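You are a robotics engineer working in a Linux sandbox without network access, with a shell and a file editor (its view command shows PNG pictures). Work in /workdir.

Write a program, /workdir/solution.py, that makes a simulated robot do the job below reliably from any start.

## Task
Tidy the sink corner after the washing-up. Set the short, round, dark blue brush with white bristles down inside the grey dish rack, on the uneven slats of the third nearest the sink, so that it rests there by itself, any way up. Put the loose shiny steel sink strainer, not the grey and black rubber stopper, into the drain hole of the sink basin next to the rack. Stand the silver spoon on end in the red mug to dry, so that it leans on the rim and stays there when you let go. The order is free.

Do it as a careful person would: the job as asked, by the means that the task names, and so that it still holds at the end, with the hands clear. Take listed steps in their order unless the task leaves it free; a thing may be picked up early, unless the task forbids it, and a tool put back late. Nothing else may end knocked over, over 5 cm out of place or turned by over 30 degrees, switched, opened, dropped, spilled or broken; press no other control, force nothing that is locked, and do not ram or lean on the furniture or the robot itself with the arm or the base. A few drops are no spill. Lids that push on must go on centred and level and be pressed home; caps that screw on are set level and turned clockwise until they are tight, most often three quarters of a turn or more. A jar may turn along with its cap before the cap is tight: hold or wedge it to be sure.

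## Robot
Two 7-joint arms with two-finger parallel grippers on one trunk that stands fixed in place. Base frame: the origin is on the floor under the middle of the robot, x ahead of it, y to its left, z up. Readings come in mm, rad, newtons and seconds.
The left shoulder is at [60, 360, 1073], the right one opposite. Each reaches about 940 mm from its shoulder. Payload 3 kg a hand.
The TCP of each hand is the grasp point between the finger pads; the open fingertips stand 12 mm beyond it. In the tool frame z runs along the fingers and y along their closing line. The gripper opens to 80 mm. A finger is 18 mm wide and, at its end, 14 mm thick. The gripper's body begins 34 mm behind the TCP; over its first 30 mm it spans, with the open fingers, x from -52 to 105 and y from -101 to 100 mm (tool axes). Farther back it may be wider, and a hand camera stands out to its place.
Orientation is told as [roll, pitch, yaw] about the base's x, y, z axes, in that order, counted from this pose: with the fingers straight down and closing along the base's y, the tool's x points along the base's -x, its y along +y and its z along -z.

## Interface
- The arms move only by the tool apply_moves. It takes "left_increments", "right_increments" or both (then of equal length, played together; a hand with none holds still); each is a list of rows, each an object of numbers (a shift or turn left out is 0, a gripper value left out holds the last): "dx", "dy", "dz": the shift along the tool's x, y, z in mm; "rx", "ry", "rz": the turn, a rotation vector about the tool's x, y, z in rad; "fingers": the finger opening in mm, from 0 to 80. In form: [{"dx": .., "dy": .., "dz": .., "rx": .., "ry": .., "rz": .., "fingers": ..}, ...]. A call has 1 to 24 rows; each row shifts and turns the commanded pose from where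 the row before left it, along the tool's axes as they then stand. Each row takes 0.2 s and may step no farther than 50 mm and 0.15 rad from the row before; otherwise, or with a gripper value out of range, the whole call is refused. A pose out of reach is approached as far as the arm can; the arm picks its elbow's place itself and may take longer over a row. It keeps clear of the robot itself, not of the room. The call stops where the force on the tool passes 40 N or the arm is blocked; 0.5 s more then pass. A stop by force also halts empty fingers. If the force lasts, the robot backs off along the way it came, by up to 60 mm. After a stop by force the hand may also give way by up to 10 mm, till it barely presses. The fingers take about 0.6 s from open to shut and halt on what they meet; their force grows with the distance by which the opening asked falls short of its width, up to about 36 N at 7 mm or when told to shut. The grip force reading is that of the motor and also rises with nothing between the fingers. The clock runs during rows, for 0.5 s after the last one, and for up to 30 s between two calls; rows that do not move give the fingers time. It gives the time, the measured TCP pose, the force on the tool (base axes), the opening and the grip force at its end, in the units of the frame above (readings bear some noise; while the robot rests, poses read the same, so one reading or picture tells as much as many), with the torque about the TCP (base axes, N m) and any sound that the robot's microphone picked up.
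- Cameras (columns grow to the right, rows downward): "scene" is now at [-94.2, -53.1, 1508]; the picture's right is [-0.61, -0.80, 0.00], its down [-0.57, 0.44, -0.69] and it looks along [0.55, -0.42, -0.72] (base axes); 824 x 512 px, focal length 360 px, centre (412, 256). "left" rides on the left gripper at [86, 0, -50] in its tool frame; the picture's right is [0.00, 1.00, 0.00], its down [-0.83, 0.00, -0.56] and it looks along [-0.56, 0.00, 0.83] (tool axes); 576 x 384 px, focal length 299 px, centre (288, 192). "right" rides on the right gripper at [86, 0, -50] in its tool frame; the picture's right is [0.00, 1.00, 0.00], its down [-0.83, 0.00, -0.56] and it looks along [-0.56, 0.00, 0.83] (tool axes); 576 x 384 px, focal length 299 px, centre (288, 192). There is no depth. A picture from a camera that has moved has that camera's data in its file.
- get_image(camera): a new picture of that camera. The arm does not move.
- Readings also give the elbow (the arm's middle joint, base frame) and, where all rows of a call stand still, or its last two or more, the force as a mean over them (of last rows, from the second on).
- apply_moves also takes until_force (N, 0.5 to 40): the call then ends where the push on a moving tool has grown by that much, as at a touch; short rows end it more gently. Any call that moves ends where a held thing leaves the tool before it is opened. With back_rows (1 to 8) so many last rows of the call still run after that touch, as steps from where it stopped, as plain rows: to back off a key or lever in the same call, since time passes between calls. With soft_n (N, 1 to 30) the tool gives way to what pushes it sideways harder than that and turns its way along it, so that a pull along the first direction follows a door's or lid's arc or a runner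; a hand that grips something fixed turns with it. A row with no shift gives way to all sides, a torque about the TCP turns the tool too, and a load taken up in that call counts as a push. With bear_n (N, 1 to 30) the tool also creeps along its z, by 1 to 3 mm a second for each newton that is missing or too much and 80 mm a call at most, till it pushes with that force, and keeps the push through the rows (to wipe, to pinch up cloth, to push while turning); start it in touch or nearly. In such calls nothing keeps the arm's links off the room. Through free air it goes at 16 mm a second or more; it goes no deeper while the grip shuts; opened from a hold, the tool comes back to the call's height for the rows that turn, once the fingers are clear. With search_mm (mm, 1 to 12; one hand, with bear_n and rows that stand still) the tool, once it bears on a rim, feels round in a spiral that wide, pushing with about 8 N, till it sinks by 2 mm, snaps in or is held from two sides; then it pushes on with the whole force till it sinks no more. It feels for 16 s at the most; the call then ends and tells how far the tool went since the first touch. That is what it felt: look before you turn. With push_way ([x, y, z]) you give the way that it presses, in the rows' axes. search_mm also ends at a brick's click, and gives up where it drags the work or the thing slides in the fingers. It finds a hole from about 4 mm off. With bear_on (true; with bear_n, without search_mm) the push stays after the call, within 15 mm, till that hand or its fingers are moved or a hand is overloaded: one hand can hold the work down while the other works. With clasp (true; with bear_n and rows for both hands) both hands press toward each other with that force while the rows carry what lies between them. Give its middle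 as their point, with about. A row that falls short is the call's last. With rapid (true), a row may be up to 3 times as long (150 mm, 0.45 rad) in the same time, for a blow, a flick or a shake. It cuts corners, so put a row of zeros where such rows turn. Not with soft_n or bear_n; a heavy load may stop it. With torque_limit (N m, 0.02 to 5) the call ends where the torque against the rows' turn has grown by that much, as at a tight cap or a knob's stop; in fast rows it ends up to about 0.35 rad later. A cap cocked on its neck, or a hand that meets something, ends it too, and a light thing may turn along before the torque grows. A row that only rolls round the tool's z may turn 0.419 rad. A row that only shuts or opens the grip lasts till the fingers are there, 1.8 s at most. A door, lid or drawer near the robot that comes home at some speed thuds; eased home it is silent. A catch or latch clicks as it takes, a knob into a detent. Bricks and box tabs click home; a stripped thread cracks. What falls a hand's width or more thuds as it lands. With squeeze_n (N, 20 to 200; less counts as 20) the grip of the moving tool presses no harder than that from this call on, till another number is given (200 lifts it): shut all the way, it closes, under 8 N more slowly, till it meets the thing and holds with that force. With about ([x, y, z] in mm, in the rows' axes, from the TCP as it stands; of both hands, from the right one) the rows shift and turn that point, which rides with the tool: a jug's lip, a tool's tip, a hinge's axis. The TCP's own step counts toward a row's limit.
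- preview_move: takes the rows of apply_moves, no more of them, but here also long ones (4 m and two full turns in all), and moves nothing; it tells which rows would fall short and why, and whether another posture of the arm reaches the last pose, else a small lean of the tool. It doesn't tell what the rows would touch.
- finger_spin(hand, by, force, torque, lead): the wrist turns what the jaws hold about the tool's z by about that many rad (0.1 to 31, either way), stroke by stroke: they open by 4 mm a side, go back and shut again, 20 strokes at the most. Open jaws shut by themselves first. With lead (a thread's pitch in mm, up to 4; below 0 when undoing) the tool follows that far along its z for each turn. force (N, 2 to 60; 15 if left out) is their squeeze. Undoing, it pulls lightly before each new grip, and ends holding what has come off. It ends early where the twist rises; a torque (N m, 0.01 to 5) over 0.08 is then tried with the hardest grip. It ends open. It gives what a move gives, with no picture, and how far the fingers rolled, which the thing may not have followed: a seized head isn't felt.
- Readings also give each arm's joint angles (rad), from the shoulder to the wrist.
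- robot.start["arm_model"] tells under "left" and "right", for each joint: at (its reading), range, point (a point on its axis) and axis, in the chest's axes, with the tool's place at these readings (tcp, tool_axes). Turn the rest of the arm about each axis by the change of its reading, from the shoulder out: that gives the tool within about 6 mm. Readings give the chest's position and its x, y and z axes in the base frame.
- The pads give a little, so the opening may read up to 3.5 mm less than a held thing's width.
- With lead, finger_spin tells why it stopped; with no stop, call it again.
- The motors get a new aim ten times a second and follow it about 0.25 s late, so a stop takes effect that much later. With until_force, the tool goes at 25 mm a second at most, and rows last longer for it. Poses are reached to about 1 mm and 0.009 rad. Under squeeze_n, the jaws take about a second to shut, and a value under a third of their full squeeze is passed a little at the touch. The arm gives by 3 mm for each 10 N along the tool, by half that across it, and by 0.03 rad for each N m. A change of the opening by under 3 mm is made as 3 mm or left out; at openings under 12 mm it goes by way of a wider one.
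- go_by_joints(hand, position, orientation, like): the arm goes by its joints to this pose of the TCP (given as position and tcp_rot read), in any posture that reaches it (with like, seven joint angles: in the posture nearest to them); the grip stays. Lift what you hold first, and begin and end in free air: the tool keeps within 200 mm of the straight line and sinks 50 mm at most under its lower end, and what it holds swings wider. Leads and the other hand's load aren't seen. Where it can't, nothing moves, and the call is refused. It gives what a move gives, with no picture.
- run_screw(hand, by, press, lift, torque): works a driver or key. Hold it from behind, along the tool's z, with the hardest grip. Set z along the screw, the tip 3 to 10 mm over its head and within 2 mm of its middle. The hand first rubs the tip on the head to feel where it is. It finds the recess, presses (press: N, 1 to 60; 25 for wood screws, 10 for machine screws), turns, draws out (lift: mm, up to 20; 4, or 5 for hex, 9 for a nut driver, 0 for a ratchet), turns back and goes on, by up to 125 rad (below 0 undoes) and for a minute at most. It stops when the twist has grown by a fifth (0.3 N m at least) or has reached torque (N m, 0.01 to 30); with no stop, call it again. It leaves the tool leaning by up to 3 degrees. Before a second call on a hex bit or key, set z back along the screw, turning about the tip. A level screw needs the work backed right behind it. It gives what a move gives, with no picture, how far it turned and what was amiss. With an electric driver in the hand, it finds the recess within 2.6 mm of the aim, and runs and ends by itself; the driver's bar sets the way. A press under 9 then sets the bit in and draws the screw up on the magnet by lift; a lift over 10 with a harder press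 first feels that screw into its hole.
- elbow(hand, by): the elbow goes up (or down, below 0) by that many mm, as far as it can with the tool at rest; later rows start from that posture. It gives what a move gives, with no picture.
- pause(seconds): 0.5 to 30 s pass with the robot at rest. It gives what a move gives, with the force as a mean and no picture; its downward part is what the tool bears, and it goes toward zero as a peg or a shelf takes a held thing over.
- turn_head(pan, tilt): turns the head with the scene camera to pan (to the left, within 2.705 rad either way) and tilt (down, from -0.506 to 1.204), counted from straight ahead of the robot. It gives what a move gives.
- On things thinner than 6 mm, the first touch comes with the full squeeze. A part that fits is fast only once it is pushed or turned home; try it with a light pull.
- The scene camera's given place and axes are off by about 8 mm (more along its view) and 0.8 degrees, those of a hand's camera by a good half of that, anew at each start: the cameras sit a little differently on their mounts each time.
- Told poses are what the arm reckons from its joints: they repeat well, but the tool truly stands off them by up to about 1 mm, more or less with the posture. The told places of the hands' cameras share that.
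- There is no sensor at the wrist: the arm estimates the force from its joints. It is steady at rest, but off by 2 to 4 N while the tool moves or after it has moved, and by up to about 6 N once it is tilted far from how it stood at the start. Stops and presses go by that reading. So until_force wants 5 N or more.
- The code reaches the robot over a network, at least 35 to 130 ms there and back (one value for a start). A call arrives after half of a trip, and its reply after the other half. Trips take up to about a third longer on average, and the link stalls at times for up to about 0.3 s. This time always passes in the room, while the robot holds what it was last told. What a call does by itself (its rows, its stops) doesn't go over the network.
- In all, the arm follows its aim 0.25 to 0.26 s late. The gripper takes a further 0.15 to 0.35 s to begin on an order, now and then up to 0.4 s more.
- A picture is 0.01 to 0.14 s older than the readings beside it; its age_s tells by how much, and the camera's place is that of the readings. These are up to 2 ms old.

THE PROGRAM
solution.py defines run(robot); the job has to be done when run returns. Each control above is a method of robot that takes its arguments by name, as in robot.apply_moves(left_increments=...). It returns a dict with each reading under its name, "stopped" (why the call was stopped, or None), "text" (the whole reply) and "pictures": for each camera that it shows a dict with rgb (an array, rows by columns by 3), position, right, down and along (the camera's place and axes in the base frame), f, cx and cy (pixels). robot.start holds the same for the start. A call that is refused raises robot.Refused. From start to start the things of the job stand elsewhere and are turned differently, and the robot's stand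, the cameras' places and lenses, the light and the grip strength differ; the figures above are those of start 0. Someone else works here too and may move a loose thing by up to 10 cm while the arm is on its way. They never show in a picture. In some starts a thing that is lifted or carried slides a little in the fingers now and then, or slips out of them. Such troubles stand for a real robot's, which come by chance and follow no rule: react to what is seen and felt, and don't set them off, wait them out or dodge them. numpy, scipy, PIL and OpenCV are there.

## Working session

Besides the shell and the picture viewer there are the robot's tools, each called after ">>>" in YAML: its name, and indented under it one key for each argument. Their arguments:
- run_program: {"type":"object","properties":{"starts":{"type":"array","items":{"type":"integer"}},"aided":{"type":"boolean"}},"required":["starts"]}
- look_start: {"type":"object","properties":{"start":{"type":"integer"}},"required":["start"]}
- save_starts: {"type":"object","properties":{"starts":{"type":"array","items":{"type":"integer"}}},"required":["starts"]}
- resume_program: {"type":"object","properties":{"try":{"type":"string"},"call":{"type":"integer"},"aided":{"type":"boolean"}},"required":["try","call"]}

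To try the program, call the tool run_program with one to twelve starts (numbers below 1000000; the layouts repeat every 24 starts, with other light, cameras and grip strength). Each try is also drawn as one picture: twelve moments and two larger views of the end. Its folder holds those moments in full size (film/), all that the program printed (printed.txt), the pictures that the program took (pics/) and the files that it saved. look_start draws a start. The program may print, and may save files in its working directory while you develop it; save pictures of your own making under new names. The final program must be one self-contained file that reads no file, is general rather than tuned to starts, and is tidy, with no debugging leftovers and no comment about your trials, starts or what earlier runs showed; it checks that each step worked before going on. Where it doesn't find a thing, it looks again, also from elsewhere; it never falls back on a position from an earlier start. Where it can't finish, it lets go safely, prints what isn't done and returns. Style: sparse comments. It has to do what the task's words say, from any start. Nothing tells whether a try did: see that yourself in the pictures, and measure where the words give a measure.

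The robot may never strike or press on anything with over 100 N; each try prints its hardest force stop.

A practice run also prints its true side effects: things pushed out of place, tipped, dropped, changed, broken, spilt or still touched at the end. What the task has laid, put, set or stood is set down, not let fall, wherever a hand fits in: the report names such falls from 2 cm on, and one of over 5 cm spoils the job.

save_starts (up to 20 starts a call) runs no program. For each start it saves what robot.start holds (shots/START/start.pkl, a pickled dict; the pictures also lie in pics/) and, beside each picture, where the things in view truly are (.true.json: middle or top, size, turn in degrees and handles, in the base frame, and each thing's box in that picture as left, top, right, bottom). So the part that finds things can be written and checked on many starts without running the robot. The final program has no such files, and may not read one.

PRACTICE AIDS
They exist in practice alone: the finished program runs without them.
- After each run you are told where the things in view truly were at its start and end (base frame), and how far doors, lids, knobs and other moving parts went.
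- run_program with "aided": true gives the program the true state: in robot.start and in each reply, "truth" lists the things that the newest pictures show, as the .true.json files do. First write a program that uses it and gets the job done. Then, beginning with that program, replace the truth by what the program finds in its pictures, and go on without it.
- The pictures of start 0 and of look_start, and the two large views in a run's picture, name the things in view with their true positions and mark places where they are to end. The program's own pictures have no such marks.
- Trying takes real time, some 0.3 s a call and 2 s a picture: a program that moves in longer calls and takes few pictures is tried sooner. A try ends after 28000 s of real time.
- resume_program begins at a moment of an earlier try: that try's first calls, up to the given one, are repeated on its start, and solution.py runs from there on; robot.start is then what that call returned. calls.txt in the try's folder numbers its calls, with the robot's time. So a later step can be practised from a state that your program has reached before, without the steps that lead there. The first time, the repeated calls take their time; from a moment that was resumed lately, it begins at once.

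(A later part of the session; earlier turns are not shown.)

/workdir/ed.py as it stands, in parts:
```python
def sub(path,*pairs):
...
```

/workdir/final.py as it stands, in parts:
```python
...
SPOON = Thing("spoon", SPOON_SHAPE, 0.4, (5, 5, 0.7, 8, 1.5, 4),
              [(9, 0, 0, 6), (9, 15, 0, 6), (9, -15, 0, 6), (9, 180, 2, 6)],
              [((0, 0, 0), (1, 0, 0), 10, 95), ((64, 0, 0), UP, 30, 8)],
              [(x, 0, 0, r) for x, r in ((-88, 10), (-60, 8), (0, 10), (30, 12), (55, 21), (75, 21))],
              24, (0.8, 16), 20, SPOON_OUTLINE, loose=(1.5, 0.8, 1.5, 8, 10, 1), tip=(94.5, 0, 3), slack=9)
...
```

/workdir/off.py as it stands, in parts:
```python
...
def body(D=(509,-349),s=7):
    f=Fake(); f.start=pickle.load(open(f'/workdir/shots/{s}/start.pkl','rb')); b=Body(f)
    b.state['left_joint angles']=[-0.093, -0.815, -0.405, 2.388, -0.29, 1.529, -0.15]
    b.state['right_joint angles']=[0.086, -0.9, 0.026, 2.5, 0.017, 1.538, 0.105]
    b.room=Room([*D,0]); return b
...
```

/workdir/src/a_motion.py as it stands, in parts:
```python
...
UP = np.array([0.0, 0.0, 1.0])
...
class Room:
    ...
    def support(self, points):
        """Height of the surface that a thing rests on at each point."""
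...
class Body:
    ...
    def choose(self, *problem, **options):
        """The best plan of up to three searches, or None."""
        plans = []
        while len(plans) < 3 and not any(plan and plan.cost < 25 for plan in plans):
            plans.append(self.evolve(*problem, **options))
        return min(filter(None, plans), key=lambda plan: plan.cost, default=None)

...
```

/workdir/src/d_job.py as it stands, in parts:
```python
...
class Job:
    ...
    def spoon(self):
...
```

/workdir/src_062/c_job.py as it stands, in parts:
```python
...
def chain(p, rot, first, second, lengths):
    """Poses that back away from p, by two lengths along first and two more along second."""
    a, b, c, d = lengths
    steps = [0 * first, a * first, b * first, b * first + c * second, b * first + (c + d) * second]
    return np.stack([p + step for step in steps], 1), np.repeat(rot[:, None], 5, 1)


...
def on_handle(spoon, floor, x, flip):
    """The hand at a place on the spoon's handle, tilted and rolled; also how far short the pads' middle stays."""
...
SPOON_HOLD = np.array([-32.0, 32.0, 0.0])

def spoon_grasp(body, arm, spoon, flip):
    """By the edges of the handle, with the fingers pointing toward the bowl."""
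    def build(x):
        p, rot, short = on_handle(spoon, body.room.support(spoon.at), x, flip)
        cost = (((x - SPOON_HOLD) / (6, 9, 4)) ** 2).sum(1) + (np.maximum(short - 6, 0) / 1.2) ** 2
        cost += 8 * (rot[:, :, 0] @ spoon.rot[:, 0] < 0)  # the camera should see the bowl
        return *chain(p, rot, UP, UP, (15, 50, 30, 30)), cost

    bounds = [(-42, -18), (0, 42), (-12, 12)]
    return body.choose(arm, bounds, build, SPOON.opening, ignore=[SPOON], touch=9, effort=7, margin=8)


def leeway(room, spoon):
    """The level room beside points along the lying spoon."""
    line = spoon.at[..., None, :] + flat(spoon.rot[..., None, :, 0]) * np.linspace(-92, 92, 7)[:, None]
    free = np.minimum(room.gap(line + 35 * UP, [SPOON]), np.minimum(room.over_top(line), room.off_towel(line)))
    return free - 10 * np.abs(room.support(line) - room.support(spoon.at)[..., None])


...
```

>>> run_program:
  starts: [1056,1057,1058,1059,1060,1061]
  aided: true

```text
start 1056: the program ran to its end; ended at 716 s after 395 calls; force stops 0; side effects: none; picture: runs/063_start1056/film.png
truly, at the start (base frame, mm): palm brush middle [817.0, -501.0, 958.0], turned -6.0 degrees; dish rack top [669.0, -186.0, 941.0], turned -90.0 degrees; basket strainer middle [821.0, -595.0, 951.0], turned -89.0 degrees; basket drain hole top [559.0, -549.0, 728.0], turned -90.0 degrees; spoon middle [381.0, -22.0, 919.0], turned -10.0 degrees; mug middle [392.0, -168.0, 957.0], turned 80.0 degrees; pull-down spray head middle [636.0, -569.0, 1147.0], slid to -0.0 (shut 0.0, open 75.0); tea towel middle [481.0, 225.0, 913.0], its own corners [[355.0, 315.0, 911.0], [353.0, 309.0, 913.0], [363.0, 310.0, 914.0], [364.0, 313.0, 916.0]], 26% lying open; dish rack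 middle [689.0, -85.0, 979.0], turned -90.0 degrees
truly, at the end (base frame, mm): palm brush middle [817.0, -501.0, 958.0], turned -6.0 degrees; dish rack top [669.0, -186.0, 941.0], turned -90.0 degrees; basket strainer middle [821.0, -595.0, 951.0], turned -89.0 degrees; basket drain hole top [559.0, -549.0, 728.0], turned -90.0 degrees; spoon middle [396.0, -160.0, 992.0], turned -105.0 degrees; pull-down spray head middle [636.0, -569.0, 1147.0], slid to -0.0 (shut 0.0, open 75.0)
truly, parts that move: pull-down spray head slides from 0 (shut) to 75 (open) mm: -0 at the start, -0 to -0 on the way, -0 at the end; brush soap button slides from 0 (shut) to 6 (open) mm: -0 at the start, -0 to -0 on the way, -0 at the end; tap spout turns from -45 (shut) to 48 (open) degrees: -45.1 at the start, -45.1 to -45.1 on the way, -45.1 at the end; tap lever turns from 0 (shut) to 42 (open) degrees: -0 at the start, -0 to -0 on the way, -0 at the end; tap heat knob turns from 0 (shut) to 90 (open) degrees: -0 at the start, -0 to -0 on the way, -0 at the end; spray button slides from 0 (shut) to 2 (open) mm: -0 at the start, -0 to -0 on the way, -0 at the end; pan cupboard door turns from 0 (shut) to 108 (open) degrees: 0 at the start, 0 to 0 on the way, 0 at the end
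  found [-176.  527.  919.] pitch 0 0.56 err [ 1.  -0.9 -0.1] 2d
DROP edge [-268.  512.  926.] yaw -47 pitch 0 mug [-169.  362.]
  found [-275.  512.  918.] pitch 1 0.47 err [ 0.4 -0.8  4.9] 6d
spoon: the fingers missed the spoon
  found [-275.  512.  916.] pitch 2 0.43 err [ 0.8 -0.9  2.6] 4d
  slid
  found [-231.  527.  919.] pitch 0 0.56 err [-0.9 -1.8 -0.1] 2d
DROP rail [-99. 616. 988.] yaw 184 pitch 43 mug [-171.  363.]
  found [-96. 615. 971.] pitch -41 0.61 err [ 0.9 -0.3 -1.1] 3d
DROP rail [ -90.  606. 1001.] yaw 166 pitch 47 mug [-170.  363.]
  found [-85. 601. 973.] pitch -44 0.58 err [ 1.2 -1.3 -3.3] 2d
spoon: the hand met something on its way to the spoon
  found [-87. 601. 975.] pitch -46 0.51 err [-0.6 -1.3 -0.8] 0d
spoon: the fingertips missed the bowl of the spoon
  found [-87. 607. 974.] pitch -45 0.53 err [-0.   1.2 -2.3] 3d
spoon: the hand met something on its way to the spoon
  found [-87. 605. 974.] pitch -45 0.53 err [ 0.2 -0.4 -1.8] 3d
spoon: the fingertips missed the bowl of the spoon
  found [-115.  557.  919.] pitch 0 0.6 err [-0.2  1.8 -0.1] 3d
  slid
  found [-224.  560.  919.] pitch 0 0.65 err [0.7 1.4 0.3] 2d
  found [-164.  386.  994.] pitch -50 0.57 err [-1.8 -3.8  2.1] 5d
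Done.

start 1057: the program ran to its end; ended at 529 s after 292 calls; force stops 0; side effects: none; picture: runs/063_start1057/film.png
truly, at the start (base frame, mm): palm brush middle [767.0, -452.0, 958.0], turned -6.0 degrees; dish rack top [619.0, -136.0, 941.0], turned -90.0 degrees; basket strainer middle [771.0, -545.0, 951.0], turned -89.0 degrees; basket drain hole top [508.0, -499.0, 728.0], turned -90.0 degrees; spoon middle [293.0, 5.0, 919.0], turned 10.0 degrees; red mug top [347.0, -158.0, 917.0], turned 114.0 degrees; pull-down spray head middle [586.0, -519.0, 1147.0], slid to -0.0 (shut 0.0, open 75.0); spray button middle [590.0, -535.0, 1134.0], slid to -0.0 (shut 0.0, open 2.0); tap spout middle [691.0, -621.0, 1252.0], turned to -45.1 degrees (shut -45.0, open 48.0); mug middle [340.0, -142.0, 957.0], turned 114.0 degrees; dish rack middle [639.0, -36.0, 979.0], turned -90.0 degrees; tap lever middle [699.0, -771.0, 990.0], turned to -0.0 degrees (shut 0.0, open 42.0)
truly, at the end (base frame, mm): palm brush middle [767.0, -452.0, 958.0], turned -6.0 degrees; dish rack top [619.0, -136.0, 941.0], turned -90.0 degrees; basket strainer middle [771.0, -545.0, 951.0], turned -89.0 degrees; basket drain hole top [508.0, -499.0, 728.0], turned -90.0 degrees; spoon middle [368.0, -174.0, 992.0], turned 146.0 degrees; pull-down spray head middle [586.0, -519.0, 1147.0], slid to -0.0 (shut 0.0, open 75.0); tap spout middle [691.0, -621.0, 1252.0], turned to -45.1 degrees (shut -45.0, open 48.0)
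truly, parts that move: pull-down spray head slides from 0 (shut) to 75 (open) mm: -0 at the start, -0 to -0 on the way, -0 at the end; spray button slides from 0 (shut) to 2 (open) mm: -0 at the start, -0 to -0 on the way, -0 at the end; tap spout turns from -45 (shut) to 48 (open) degrees: -45.1 at the start, -45.1 to -45.1 on the way, -45.1 at the end; tap lever turns from 0 (shut) to 42 (open) degrees: -0 at the start, -0 to -0 on the way, -0 at the end; brush soap button slides from 0 (shut) to 6 (open) mm: -0 at the start, -0 to -0 on the way, -0 at the end; tap heat knob turns from 0 (shut) to 90 (open) degrees: -0 at the start, -0 to -0 on the way, -0 at the end; pan cupboard door turns from 0 (shut) to 108 (open) degrees: 0 at the start, 0 to 0 on the way, 0 at the end
  found [-215.  503.  919.] pitch 0 0.65 err [ 0.9 -0.5 -0. ] 2d
DROP rail [-85. 639. 994.] yaw 152 pitch 47 mug [-163.  341.]
  found [-110.  574.  919.] pitch 0 0.55 err [0.1 0.1 0.2] 3d
  slid
  found [-157.  564.  920.] pitch 0 0.6 err [0.1 1.4 0.5] 3d
cannot inject basin
DROP edge [-268.  596.  927.] yaw 35 pitch 0 mug [-163.  340.]
  found [-279.  597.  918.] pitch 1 0.53 err [-2.1 -0.8  5.6] 5d
spoon: the fingers missed the spoon
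  found [-278.  598.  917.] pitch 2 0.45 err [ 0.  -0.8  4.8] 5d
spoon: the fingers missed the spoon
  found [-278.  597.  916.] pitch 5 0.48 err [ 0.1 -1.8  4.1] 2d
  slid
  found [-210.  573.  919.] pitch 1 0.53 err [-0.1 -0.2  0.4] 2d
  found [-141.  326.  992.] pitch -55 0.48 err [-0.3  1.  -0.3] 1d
Done.

start 1058: the program ran to its end; ended at 780 s after 417 calls; force stops 0; side effects: none; picture: runs/063_start1058/film.png
truly, at the start (base frame, mm): palm brush middle [817.0, -152.0, 958.0], turned -6.0 degrees; dish rack top [669.0, 164.0, 941.0], turned -90.0 degrees; basket strainer middle [821.0, -245.0, 951.0], turned -89.0 degrees; basket drain hole top [559.0, -199.0, 728.0], turned -90.0 degrees; spoon middle [369.0, 368.0, 919.0], turned -160.0 degrees; pull-down spray head middle [636.0, -219.0, 1147.0], slid to -0.0 (shut 0.0, open 75.0); spray button middle [640.0, -235.0, 1134.0], slid to -0.0 (shut 0.0, open 2.0); tap spout middle [741.0, -321.0, 1252.0], turned to -45.1 degrees (shut -45.0, open 48.0); mug middle [350.0, 107.0, 957.0], turned 72.0 degrees; dish rack middle [689.0, 264.0, 979.0], turned -90.0 degrees; tap lever middle [749.0, -471.0, 990.0], turned to -0.0 degrees (shut 0.0, open 42.0); brush soap button middle [822.0, -104.0, 957.0], slid to -0.0 (shut 0.0, open 6.0); tap heat knob middle [802.0, -466.0, 991.0], turned to -0.0 degrees (shut 0.0, open 90.0); ribbed drip mat middle [781.0, -402.0, 923.0], turned -90.0 degrees; disposer stopper middle [792.0, -26.0, 930.0], turned -90.0 degrees
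truly, at the end (base frame, mm): palm brush middle [817.0, -152.0, 958.0], turned -6.0 degrees; dish rack top [669.0, 164.0, 941.0], turned -90.0 degrees; basket strainer middle [821.0, -245.0, 951.0], turned -89.0 degrees; basket drain hole top [559.0, -199.0, 728.0], turned -90.0 degrees; spoon middle [635.0, 182.0, 982.0], turned -104.0 degrees; tea towel middle [481.0, 575.0, 913.0], its own corners [[355.0, 665.0, 911.0], [353.0, 659.0, 913.0], [363.0, 660.0, 914.0], [364.0, 663.0, 916.0]], 26% lying open
truly, parts that move: pull-down spray head slides from 0 (shut) to 75 (open) mm: -0 at the start, -0 to -0 on the way, -0 at the end; spray button slides from 0 (shut) to 2 (open) mm: -0 at the start, -0 to -0 on the way, -0 at the end; tap spout turns from -45 (shut) to 48 (open) degrees: -45.1 at the start, -45.1 to -45.1 on the way, -45.1 at the end; tap lever turns from 0 (shut) to 42 (open) degrees: -0 at the start, -0 to -0 on the way, -0 at the end; brush soap button slides from 0 (shut) to 6 (open) mm: -0 at the start, -0 to -0 on the way, -0 at the end; tap heat knob turns from 0 (shut) to 90 (open) degrees: -0 at the start, -0 to -0 on the way, -0 at the end; pan cupboard door turns from 0 (shut) to 108 (open) degrees: 0 at the start, 0 to 0 on the way, 0 at the end
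  found [-190.  565.  918.] pitch 0 0.6 err [ 0.2 -1.1 -0.8] 2d
DROP rail [-93. 480. 992.] yaw 199 pitch 44 mug [-215.  287.]
  found [-96. 489. 971.] pitch -42 0.58 err [-0.4 -1.  -0.6] 1d
spoon: the hand met something on its way to the spoon
  found [-96. 489. 971.] pitch -42 0.63 err [-0.1 -0.8 -1.1] 1d
  slid
  found [-168.  540.  919.] pitch 0 0.56 err [ 0.4 -0.2 -0.2] 0d
  slid
  found [-181.  539.  919.] pitch 0 0.46 err [ 5.6 -1.3  0.5] 1d
DROP rack [ 64. 386. 981.] yaw -118 pitch 29 mug [-215.  288.]
spoon: the spoon was not found
spoon: the spoon was not found
Not done: the spoon is not in the mug.

start 1059: the program ran to its end; ended at 592 s after 336 calls; force stops 0; side effects: none; picture: runs/063_start1059/film.png
truly, at the start (base frame, mm): palm brush middle [767.0, -551.0, 958.0], turned -6.0 degrees; dish rack top [619.0, -236.0, 941.0], turned -90.0 degrees; basket strainer middle [771.0, -645.0, 951.0], turned -89.0 degrees; basket drain hole top [509.0, -599.0, 728.0], turned -90.0 degrees; spoon middle [337.0, -28.0, 919.0], turned -174.0 degrees; pull-down spray head middle [586.0, -619.0, 1147.0], slid to -0.0 (shut 0.0, open 75.0); dish rack middle [639.0, -135.0, 979.0], turned -90.0 degrees; tap spout middle [691.0, -721.0, 1252.0], turned to -45.1 degrees (shut -45.0, open 48.0); tea towel middle [431.0, 175.0, 913.0], its own corners [[305.0, 265.0, 911.0], [303.0, 259.0, 913.0], [313.0, 260.0, 914.0], [314.0, 263.0, 916.0]], 26% lying open; brush soap button middle [772.0, -504.0, 957.0], slid to -0.0 (shut 0.0, open 6.0); disposer stopper middle [742.0, -426.0, 930.0], turned -90.0 degrees; mug middle [249.0, -244.0, 957.0], turned 84.0 degrees
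truly, at the end (base frame, mm): palm brush middle [767.0, -551.0, 958.0], turned -6.0 degrees; dish rack top [619.0, -236.0, 941.0], turned -90.0 degrees; basket strainer middle [771.0, -645.0, 951.0], turned -89.0 degrees; basket drain hole top [509.0, -599.0, 728.0], turned -90.0 degrees; spoon middle [257.0, -238.0, 993.0], turned -107.0 degrees; pull-down spray head middle [586.0, -619.0, 1147.0], slid to -0.0 (shut 0.0, open 75.0); tap spout middle [691.0, -721.0, 1252.0], turned to -45.1 degrees (shut -45.0, open 48.0); mug middle [249.0, -244.0, 957.0], turned 84.0 degrees
truly, parts that move: pull-down spray head slides from 0 (shut) to 75 (open) mm: -0 at the start, -0 to -0 on the way, -0 at the end; tap spout turns from -45 (shut) to 48 (open) degrees: -45.1 at the start, -45.1 to -45.1 on the way, -45.1 at the end; brush soap button slides from 0 (shut) to 6 (open) mm: -0 at the start, -0 to -0 on the way, -0 at the end; tap lever turns from 0 (shut) to 42 (open) degrees: -0 at the start, -0 to -0 on the way, -0 at the end; tap heat knob turns from 0 (shut) to 90 (open) degrees: -0 at the start, -0 to -0 on the way, -0 at the end; spray button slides from 0 (shut) to 2 (open) mm: -0 at the start, -0 to -0 on the way, -0 at the end; pan cupboard door turns from 0 (shut) to 108 (open) degrees: 0 at the start, 0 to 0 on the way, 0 at the end
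  found [-171.  570.  919.] pitch 0 0.59 err [-0.5 -1.1 -0.3] 2d
spoon: the spoon is not where it was
  found [-183.  623.  918.] pitch 0 0.67 err [-0.4 -1.5 -0.7] 0d
  slid
  found [-217.  574.  919.] pitch -1 0.59 err [-0.8  2.1  0.3] 3d
cannot inject basin
DROP rail [-81. 499. 994.] yaw 182 pitch 50 mug [-262.  336.]
  found [-75. 500. 982.] pitch -51 0.49 err [-0.8  0.5 -1.2] 2d
DROP edge [-262.  499.  930.] yaw -45 pitch 0 mug [-262.  337.]
  found [-269.  501.  917.] pitch 2 0.53 err [-0.7 -0.8  2.5] 3d
spoon: the fingers missed the spoon
  found [-274.  496.  917.] pitch 2 0.51 err [-0.7 -1.7  4. ] 4d
  slid
  found [-224.  521.  918.] pitch 0 0.6 err [-0.6 -0.3 -1.1] 2d
spoon: stopped (right hand): the held thing left the tool; the commanded pose is now the measured one
spoon: the spoon has slipped out of the fingers
  found [-181.  528.  917.] pitch -1 0.63 err [-0.9 -1.7 -1.7] 1d
  found [-251.  360.  992.] pitch -55 0.44 err [ 0.1 -1.2 -0.8] 2d
Done.

start 1060: the program ran to its end; ended at 520 s after 297 calls; force stops 0; side effects: none; picture: runs/063_start1060/film.png
truly, at the start (base frame, mm): palm brush middle [917.0, -252.0, 958.0], turned -6.0 degrees; dish rack top [769.0, 64.0, 941.0], turned -90.0 degrees; basket strainer middle [921.0, -345.0, 951.0], turned -89.0 degrees; basket drain hole top [659.0, -299.0, 728.0], turned -90.0 degrees; spoon middle [484.0, 241.0, 919.0], turned 117.0 degrees; dish rack middle [789.0, 164.0, 979.0], turned -90.0 degrees; mug middle [413.0, 7.0, 957.0], turned -68.0 degrees; tea towel middle [581.0, 475.0, 913.0], its own corners [[455.0, 565.0, 911.0], [453.0, 559.0, 913.0], [463.0, 560.0, 914.0], [464.0, 563.0, 916.0]], 26% lying open
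truly, at the end (base frame, mm): palm brush middle [917.0, -252.0, 958.0], turned -6.0 degrees; dish rack top [769.0, 64.0, 941.0], turned -90.0 degrees; basket strainer middle [921.0, -345.0, 951.0], turned -89.0 degrees; basket drain hole top [659.0, -299.0, 728.0], turned -90.0 degrees; spoon middle [432.0, 17.0, 992.0], turned 167.0 degrees; tea towel middle [581.0, 475.0, 913.0], its own corners [[455.0, 565.0, 911.0], [453.0, 559.0, 913.0], [463.0, 560.0, 914.0], [464.0, 563.0, 916.0]], 26% lying open
truly, parts that move: pull-down spray head slides from 0 (shut) to 75 (open) mm: -0 at the start, -0 to -0 on the way, -0 at the end; tap spout turns from -45 (shut) to 48 (open) degrees: -45.1 at the start, -45.1 to -45.1 on the way, -45.1 at the end; tap lever turns from 0 (shut) to 42 (open) degrees: -0 at the start, -0 to -0 on the way, -0 at the end; brush soap button slides from 0 (shut) to 6 (open) mm: -0 at the start, -0 to -0 on the way, -0 at the end; tap heat knob turns from 0 (shut) to 90 (open) degrees: -0 at the start, -0 to -0 on the way, -0 at the end; pan cupboard door turns from 0 (shut) to 108 (open) degrees: 0 at the start, 0 to 0 on the way, 0 at the end; left sink cupboard door turns from 0 (shut) to 108 (open) degrees: 0 at the start, 0 to 0 on the way, 0 at the end
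  found [-175.  540.  919.] pitch 0 0.59 err [ 0.6  0.1 -0.3] 2d
spoon: the fingers missed the spoon
  found [-226.  566.  919.] pitch -1 0.62 err [-1.   0.7 -0. ] 3d
  slid
  found [-217.  565.  919.] pitch -1 0.58 err [-0.4 -0.2 -0.4] 3d
DROP basin [-26.  30. 797.] yaw -99 pitch 7 mug [-254.  323.]
  found [-20.  35. 769.] pitch -2 0.45 err [-0.3 -0.9 -1.3] 2d
spoon: stopped in row 2 (right hand): the held thing left the tool; the commanded pose is now the measured one
spoon: the spoon has twisted between the fingers
  found [-191.  363.  918.] pitch 1 0.53 err [ 0.3  0.9 -1. ] 1d
spoon: go_by_joints was refused: it found no way there; nothing moved
DROP rail [-93. 523. 991.] yaw 151 pitch 43 mug [-253.  323.]
  found [-116.  464.  918.] pitch -1 0.55 err [-0.   0.2 -0.5] 2d
  slid
  found [-169.  505.  918.] pitch 1 0.48 err [-0.1  0.5 -0.9] 2d
  found [-229.  317.  991.] pitch -55 0.49 err [-1.5  1.3 -1.1] 1d
Done.

start 1061: the program ran to its end; ended at 765 s after 422 calls; force stops 0; side effects: none; picture: runs/063_start1061/film.png
truly, at the start (base frame, mm): palm brush middle [867.0, -302.0, 958.0], turned -6.0 degrees; dish rack top [719.0, 14.0, 941.0], turned -90.0 degrees; basket strainer middle [871.0, -395.0, 951.0], turned -89.0 degrees; basket drain hole top [609.0, -349.0, 728.0], turned -90.0 degrees; spoon middle [400.0, 268.0, 919.0], turned -168.0 degrees; pull-down spray head middle [686.0, -369.0, 1147.0], slid to -0.0 (shut 0.0, open 75.0); spray button middle [690.0, -385.0, 1134.0], slid to -0.0 (shut 0.0, open 2.0); mug middle [386.0, 45.0, 957.0], turned 66.0 degrees; tap spout middle [791.0, -471.0, 1252.0], turned to -45.1 degrees (shut -45.0, open 48.0); brush soap button middle [872.0, -254.0, 957.0], slid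 to -0.0 (shut 0.0, open 6.0); tap lever middle [799.0, -621.0, 990.0], turned to -0.0 degrees (shut 0.0, open 42.0); disposer stopper middle [842.0, -176.0, 930.0], turned -90.0 degrees; tap heat knob middle [852.0, -616.0, 991.0], turned to -0.0 degrees (shut 0.0, open 90.0); ribbed drip mat middle [831.0, -552.0, 923.0], turned -90.0 degrees
truly, at the end (base frame, mm): palm brush middle [867.0, -302.0, 958.0], turned -6.0 degrees; dish rack top [719.0, 14.0, 941.0], turned -90.0 degrees; basket strainer middle [871.0, -395.0, 951.0], turned -89.0 degrees; basket drain hole top [609.0, -349.0, 728.0], turned -90.0 degrees; spoon middle [738.0, 18.0, 951.0], turned -53.0 degrees; tea towel middle [531.0, 425.0, 913.0], its own corners [[405.0, 515.0, 911.0], [403.0, 509.0, 913.0], [413.0, 510.0, 914.0], [414.0, 513.0, 916.0]], 26% lying open
truly, parts that move: pull-down spray head slides from 0 (shut) to 75 (open) mm: -0 at the start, -0 to -0 on the way, -0 at the end; spray button slides from 0 (shut) to 2 (open) mm: -0 at the start, -0 to -0 on the way, -0 at the end; tap spout turns from -45 (shut) to 48 (open) degrees: -45.1 at the start, -45.1 to -45.1 on the way, -45.1 at the end; brush soap button slides from 0 (shut) to 6 (open) mm: -0 at the start, -0 to -0 on the way, -0 at the end; tap lever turns from 0 (shut) to 42 (open) degrees: -0 at the start, -0 to -0 on the way, -0 at the end; tap heat knob turns from 0 (shut) to 90 (open) degrees: -0 at the start, -0 to -0 on the way, -0 at the end; pan cupboard door turns from 0 (shut) to 108 (open) degrees: 0 at the start, 0 to 0 on the way, 0 at the end
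  found [-210.  615.  917.] pitch 0 0.54 err [-1.5 -1.4 -2.1] 2d
DROP rail [-103.  527.  986.] yaw 165 pitch 41 mug [-233.  378.]
  found [-100.  528.  966.] pitch -40 0.42 err [ 1.   1.6 -3.5] 0d
spoon: the spoon is not where it was
  found [-100.  527.  971.] pitch -41 0.55 err [1.2 1.2 1. ] 1d
  slid
  found [-99. 526. 968.] pitch -40 0.57 err [ 1.4  1.6 -1.7] 0d
spoon: stopped in row 6 (left hand): the held thing left the tool; the commanded pose is now the measured one
spoon: the spoon has slipped out of the fingers
  found [-159.  401.  965.] pitch -30 0.5 err [-1.4  0.3  3.7] 1d
spoon: the hand met something on its way to the spoon
  found [-157.  400.  961.] pitch -29 0.48 err [-0.1 -0.6 -0.4] 1d
  slid
  found [-160.  444.  920.] pitch -2 0.4 err [ 0.3 -0.9 -0.3] 1d
  slid
  found [-173.  602.  920.] pitch -3 0.48 err [ 4.  -3.3 -0.5] 2d
DROP rack [ 134.  360. 1003.] yaw -67 pitch 2 mug [-227.  386.]
spoon: the spoon was not found
Not done: the spoon is not in the mug.
```

```bash
cd /workdir && awk '/DROP rail/{c++} c==2' runs/063_start1056/dev.txt | grep -v "seek mug\|set_down" | head -50; echo; awk '/DROP rail/{c++} c==1' runs/063_start1058/dev.txt | grep -v "seek mug\|set_down" | head -20;  echo; awk '/DROP rack/{c++} c==1' runs/063_start1061/dev.txt | grep -v "seek mug\|set_down" | head -20; awk '/DROP rack/{c++} c==1' runs/063_start1058/dev.txt | grep -v "seek mug\|set_down" | head -12
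```

```text
376 DROP rail
391 seek spoon [55, 56] [-85. 601. 973.] tilt 44.0 0.58 err [ 1.2 -1.3 -3.3] 2d 3.0s
404   head 59 [-5.7  9.9 -1.8] 0.85
404   spoon_grasp r [-18.   33.8  -3.4] gap 4.8 cost 18.5 
404   spoon_grasp r [-18.   33.9  -3.5] gap 4.8 cost 10.5 
404   spoon_grasp l [-18.   33.6  -3.5] gap 4.8 cost 18.6 
404   spoon_grasp l [-18.   33.9  -3.4] gap 4.8 cost 10.4 
420   confirm 60 0.39 3.0
423   confirm 61 0.53 1.4
426   move {'until_force': 6} [ 0.2  0.4 24.3] [-1.5, 1.5, 1.3] stopped in row 10 (right hand)
435 seek spoon [62, 63] [-87. 601. 975.] tilt 46.0 0.51 err [-0.6 -1.3 -0.8] 0d 2.8s
448   head 66 [-6.1 10.  -1.9] 0.85
448   spoon_grasp r [-18.   32.5  -1.7] gap 6.4 cost 15.4 
448   spoon_grasp r [-18.   32.7  -1.7] gap 6.4 cost 7.4 
448   spoon_grasp l [-18.   32.6  -1.8] gap 6.4 cost 15.6 
448   spoon_grasp l [-18.   32.8  -1.7] gap 6.4 cost 7.3 
448   spoon_slide r [-69.2 -26.2 -34.3  -1.  -19.9  -2.9] gap 10.3 cost 2.1
448   spoon_slide l [-68.  -16.  -48.9  -0.4  22.    0.2] gap 9.9 cost 1.6
463   confirm 67 0.57 3.2
465   confirm 68 0.51 1.5
468   move {'until_force': 6} [-0.2 -0.5 32. ] [-0.6, -0.2, -0.1] stopped in row 10 (left hand):
476 seek spoon [69, 70] [-87. 607. 974.] tilt 45.0 0.53 err [-0.   1.2 -2.3] 3d 3.2s
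496   head 73 [-5.4  7.8 -1.9] 0.85
496   spoon_grasp r [-18.   33.3  -2.8] gap 5.1 cost 17.5 
496   spoon_grasp r [-18.   33.7  -2.7] gap 5.1 cost 9.6 
496   spoon_grasp l [-18.   33.4  -2.9] gap 5.2 cost 17.6 
496   spoon_grasp l [-18.   33.4  -2.8] gap 5.1 cost 9.3 
513   confirm 74 0.36 2.5
516   confirm 75 0.56 1.6
518   move {'until_force': 6} [ 0.3 -0.3 23.7] [-2.0, -0.3, 0.6] stopped in row 9 (right hand):
528 seek spoon [76, 77] [-87. 605. 974.] tilt 46.0 0.53 err [ 0.2 -0.4 -1.8] 3d 2.9s
540   head 80 [-5.4  9.9 -2.3] 0.86
540   spoon_grasp r [-18.   33.1  -2.9] gap 5.2 cost 17.5 
540   spoon_grasp r [-18.   33.1  -2.9] gap 5.2 cost 9.5 
540   spoon_grasp l [-18.   33.3  -2.9] gap 5.2 cost 17.5 
540   spoon_grasp l [-18.   33.3  -2.6] gap 5.1 cost 9.3 
540   spoon_slide r [-111.3   -2.4   -7.3    1.6  145.    19.5] gap 9.6 cost 3.6
540   spoon_slide l [-69.4 -13.3 -36.3  -0.3 -26.5   0.1] gap 10.3 cost 1.4
555   confirm 81 0.61 1.6
558   confirm 82 0.55 0.2
561   move {'until_force': 6} [ 0.6 -0.5 29.1] [-1.7, -0.5, 1.3] stopped in row 10 (left hand):
569 seek spoon [83, 84] [-115.  557.  918.] tilt 1.0 0.56 err [-0.1  2.1 -1.1] 2d 1.8s
581 seek spoon [83, 84, 85, 86] [-115.  557.  919.] tilt 1.0 0.6 err [-0.2  1.8 -0.1] 3d 3.5s
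596   head 89 [-5.6  8.5 -2.4] 0.86
596   spoon_grasp r NONE 
596   spoon_grasp r NONE 
596   spoon_grasp l NONE 
596   spoon_grasp l NONE 
596   spoon_slide r [-84.1   9.9 -19.9   1.7  10.9   0.4] gap 18.3 cost 1.6
596   spoon_slide l [-89.4   8.6 -19.1  -0.  -11.2   1.4] gap 18.1 cost 1.4

136 DROP rail
150 seek spoon [23, 24] [-96. 489. 971.] tilt 45.0 0.58 err [-0.4 -1.  -0.6] 1d 3.8s
165   head 27 [ 6.5 -3.2  0.2] 0.82
165   spoon_grasp r [-24.3  32.    0.7] gap 7.2 cost 11.5 
165   spoon_grasp r [-24.4  31.9   0.7] gap 7.1 cost 3.5 
165   spoon_grasp l [-24.2  32.3   0.6] gap 7.2 cost 10.7 
165   spoon_grasp l [-24.3  32.5   0.7] gap 7.1 cost 2.5 
177   confirm 28 0.44 1.2
179   confirm 29 0.52 0.7
182   move {'until_force': 6} [-0.2 -0.2 23.7] [0.4, -0.7, 0.7] stopped in row 10 (left hand):
189 seek spoon [30, 31] [-96. 489. 971.] tilt 44.0 0.63 err [-0.1 -0.8 -1.1] 1d 3.9s
203   head 34 [ 6.  -3.4  0.4] 0.82
203   spoon_grasp r [-23.8  31.9   0.7] gap 7.1 cost 11.8 
203   spoon_grasp r [-23.7  31.7   0.7] gap 7.1 cost 3.7 
203   spoon_grasp l [-23.7  32.7   0.8] gap 7.1 cost 11.0 
203   spoon_grasp l [-23.8  32.6   0.8] gap 7.1 cost 2.8 
203   spoon_slide r [-52.9  -1.8  20.2  -0.8  31.   -0.9] gap 11.6 cost 1.6
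203   spoon_slide l [-52.1 -12.7  59.9   0.4 -15.9   5.9] gap 11.5 cost 1.6
220   confirm 35 0.43 0.8
222   confirm 36 0.53 0.9

537 DROP rack
550 seek spoon [79, 80] [ 62. 440. 949.] tilt 31.0 0.38 err [-66.8  72.8  -1.5] 119d 3.0s
557 seek spoon [79, 80, 81, 82] [129. 367. 952.] tilt 177.0 0.33 err [-0.5 -0.1  0.9] 1d 4.3s
568 seek spoon [81, 82, 83, 84] [129. 367. 952.] tilt 177.0 0.34 err [-0.5  0.1  0.6] 0d 4.5s
576 seek spoon [83, 84, 85, 86] [ 38. 466. 951.] tilt 25.0 0.43 err [-91.   99.6  -0. ] 118d 5.3s
584 seek spoon [87, 88] [ 15. 554. 949.] tilt 12.0 0.31 err [-113.9  186.7   -1.9] 50d 7.0s
595 seek spoon [89, 90] [-81. 448. 919.] tilt 17.0 0.31 err [-210.3   80.6  -31.7] 33d 2.5s
606 seek spoon [89, 90, 91, 92] [ 51. 444. 949.] tilt 176.0 0.2 err [-78.1  77.3  -1.6] 116d 3.7s
615 seek spoon [93, 94] [ 40. 386. 947.] tilt 32.0 0.32 err [-89.5  19.3  -4.4] 45d 6.5s
627 seek spoon [95, 96] [124. 374. 949.] tilt 26.0 0.4 err [-5.2  6.7 -1.8] 2d 2.7s
637 seek spoon [95, 96, 97, 98] [208. 441. 947.] tilt 20.0 0.34 err [79.1 74.5 -3.9] 46d 4.4s
648 seek spoon [97, 98, 99, 100] [161. 551. 950.] tilt 18.0 0.38 err [ 31.6 184.3  -1.2] 121d 3.8s
656 seek spoon [99, 100, 101, 102] [125. 443. 950.] tilt 40.0 0.26 err [-3.9 76.3 -1.4] 126d 2.5s
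667 seek spoon [103, 104] [167. 195. 923.] tilt 11.0 0.3 err [  38.  -172.   -28.2] 11d 4.7s
680 seek spoon [105, 106] [146. 191. 766.] tilt 174.0 0.2 err [  16.3 -176.2 -185.1] 120d 6.8s
698 seek spoon [107, 108] [-196.  764.  917.] tilt 24.0 0.34 err [-325.7  396.9  -33.6] 30d 5.6s
709 seek spoon [109, 110] [-115.  676.  919.] tilt 172.0 0.27 err [-243.8  309.4  -31.6] 145d 2.4s
716 seek spoon [109, 110, 111, 112] [-198.  757.  919.] tilt 22.0 0.24 err [-327.7  390.5  -32.4] 33d 3.9s
723 seek spoon [113, 114] [208. 569. 950.] tilt 8.0 0.29 err [ 78.6 202.3  -1.1] 136d 4.6s
736 seek spoon [115, 116] [-288.  -61.  919.] tilt 42.0 0.42 err [-417.3 -428.   -31.6] 27d 5.2s
352 DROP rack
366 seek spoon [52, 53] [132. 443. 950.] tilt 17.0 0.34 err [ 56.   62.8 -32. ] 105d 2.9s
375 seek spoon [52, 53, 54, 55] [ 44. 522. 948.] tilt 17.0 0.3 err [-31.7 142.  -33.6] 70d 5.2s
385 seek spoon [56, 57] [226. 261. 985.] tilt 133.0 0.33 err [ 150.5 -118.4    3.2] 23d 6.5s
398 seek spoon [58, 59] [112. 376. 949.] tilt 13.0 0.35 err [ 36.2  -3.4 -33.3] 68d 2.7s
415 seek spoon [58, 59, 60, 61] [ 33. 492. 949.] tilt 17.0 0.3 err [-42.6 112.  -32.7] 95d 4.5s
424 seek spoon [62, 63] [ 39. 437. 950.] tilt 18.0 0.38 err [-37.   57.1 -31.7] 69d 6.1s
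436 seek spoon [64, 65] [ 51. 395. 949.] tilt 29.0 0.35 err [-24.8  15.6 -33. ] 84d 3.1s
444 seek spoon [64, 65, 66, 67] [ 52. 395. 948.] tilt 30.0 0.3 err [-24.3  15.5 -34.2] 83d 4.6s
453 seek spoon [68, 69] [-194.  759.  919.] tilt 34.0 0.3 err [-270.1  379.7  -63.1] 34d 6.2s
465 seek spoon [70, 71] [175. 688. 996.] tilt 105.0 0.29 err [ 99.2 308.3  13.8] 111d 5.1s
480 seek spoon [72, 73] [124. -59. 811.] tilt 36.0 0.25 err [  48.3 -438.6 -171.4] 12d 7.7s
```

```bash
cd /workdir && cat > /tmp/e2.py <<'E'
from ed import sub
sub('src/c_job.py',
(('def spoon_grasp(','def leeway('),'''def spoon_grasp(body, arm, spoon, flip):
    """By the edges of the handle, with the fingers pointing toward the bowl; a propped spoon also by its end."""
    reach, leave, touch = (-42, 6, 9) if abs(spoon.rot[2, 0]) < 0.2 else (-72, 20, 0)

    def build(x):
        p, rot, short = on_handle(spoon, body.room.support(spoon.at), x, flip)
        cost = (((x - SPOON_HOLD) / (leave, 9, 4)) ** 2).sum(1) + (np.maximum(short - 6, 0) / 1.2) ** 2
        cost += 8 * (rot[:, :, 0] @ spoon.rot[:, 0] < 0)  # the camera should see the bowl
        return *chain(p, rot, UP, UP, (15, 50, 30, 30)), cost

    bounds = [(reach, -18), (0, 42), (-12, 12)]
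    return body.choose(arm, bounds, build, SPOON.opening, ignore=[SPOON], touch=touch, effort=7, margin=8)


'''.replace('reach','farthest').replace('leave','latitude')))
E
PYTHONPATH=/workdir python /tmp/e2.py; sed -i "s/^MODES=.*/MODES=list(R2.permutation(['rail','rail','mug','rail']))/" inject_put.py; python build.py dev put; grep -B14 -A3 "refused" runs/063_start1060/dev.txt | head -50; grep -A12 "DROP basin" runs/063_start1060/dev.txt
```

```text
[] 1961
318   head 48 [ 7.  -1.4  0.5] 0.81
318   spoon_grasp r [-28.1  28.4   0.1] gap 8.2 cost 10.7 
318   spoon_set_down r [-27.5  -0.5  22. ] gap 20.0 cost 0.9 
318   spoon_grasp r [-27.9  32.9  -0. ] gap 12.4 cost 1.9 
318   spoon_set_down r [11.6  1.1 22. ] gap 20.9 cost 1.0 
318   spoon_grasp l [-28.3  28.5  -0. ] gap 8.0 cost 10.0 
318   spoon_set_down l [28.5  0.8 22. ] gap 20.3 cost 0.9 
318   spoon_grasp l [-28.3  33.4   0. ] gap 12.4 cost 1.9 
318   spoon_set_down l [ 3.   0.4 22. ] gap 21.5 cost 0.9 
332   confirm 49 0.51 1.0
334   confirm 50 0.55 1.7
339   move {'until_force': 6} [-0.  -0.1  2.6] [0.8, 0.3, 1.4] stopped in row 19 (left hand):
344   load 51  [24.  -0.  26.1] w 9.5 err [ 0.3  0.3 -0.6] 2d
344   ROUTE [ 0.4 69.1] 0.0 1.6s
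353 TROUBLE call go_by_joints was refused: it found no way there; nothing moved w 9.5
365 DROP rail
379 seek mug [52, 53] [-151.  420.  958.] tilt 0.0 0.04 err [101.8  97.4   0.7] 116d 0.4s
379 seek spoon [52, 53] [-116.  464.  919.] tilt 15.0 0.58 err [-0.2  0.2 -0.3] 2d 2.2s
224 DROP basin
238 seek mug [37, 38] [-254.  323.  956.] tilt 0.0 0 err [-1.4 -0.4 -1.1] 68d 0.0s
238 seek spoon [37, 38] [-20.  35. 769.] tilt 16.0 0.45 err [-0.3 -0.9 -1.3] 2d 1.9s
246 seek mug [39, 40] [-254.  322.  957.] tilt 0.0 0.52 err [-0.8 -0.4 -0.3] 2d 0.6s
254   head 41 [ 8.2 -1.2  0.4] 0.81
254   spoon_grasp r [-26.9   5.   -1. ] gap 11.9 cost 19.4 
254   spoon_set_down r [  58.7 -116.4   22. ] gap 10.8 cost 5.3 
254   spoon_grasp r [-30.8  24.2  -0.3] gap 7.8 cost 1.9 
254   spoon_set_down r [20.2  0.3 22. ] gap 16.5 cost 1.1 
254   spoon_grasp l [-25.5  13.5   9.6] gap 5.2 cost 46.1 
254   spoon_set_down l [27.3 22.4 22. ] gap 8.1 cost 3.5 
254   spoon_grasp l [-34.   11.4   9.2] gap 5.7 cost 31.9 
254   spoon_set_down l [-54.4  -3.7  22. ] gap 12.7 cost 1.5 
```

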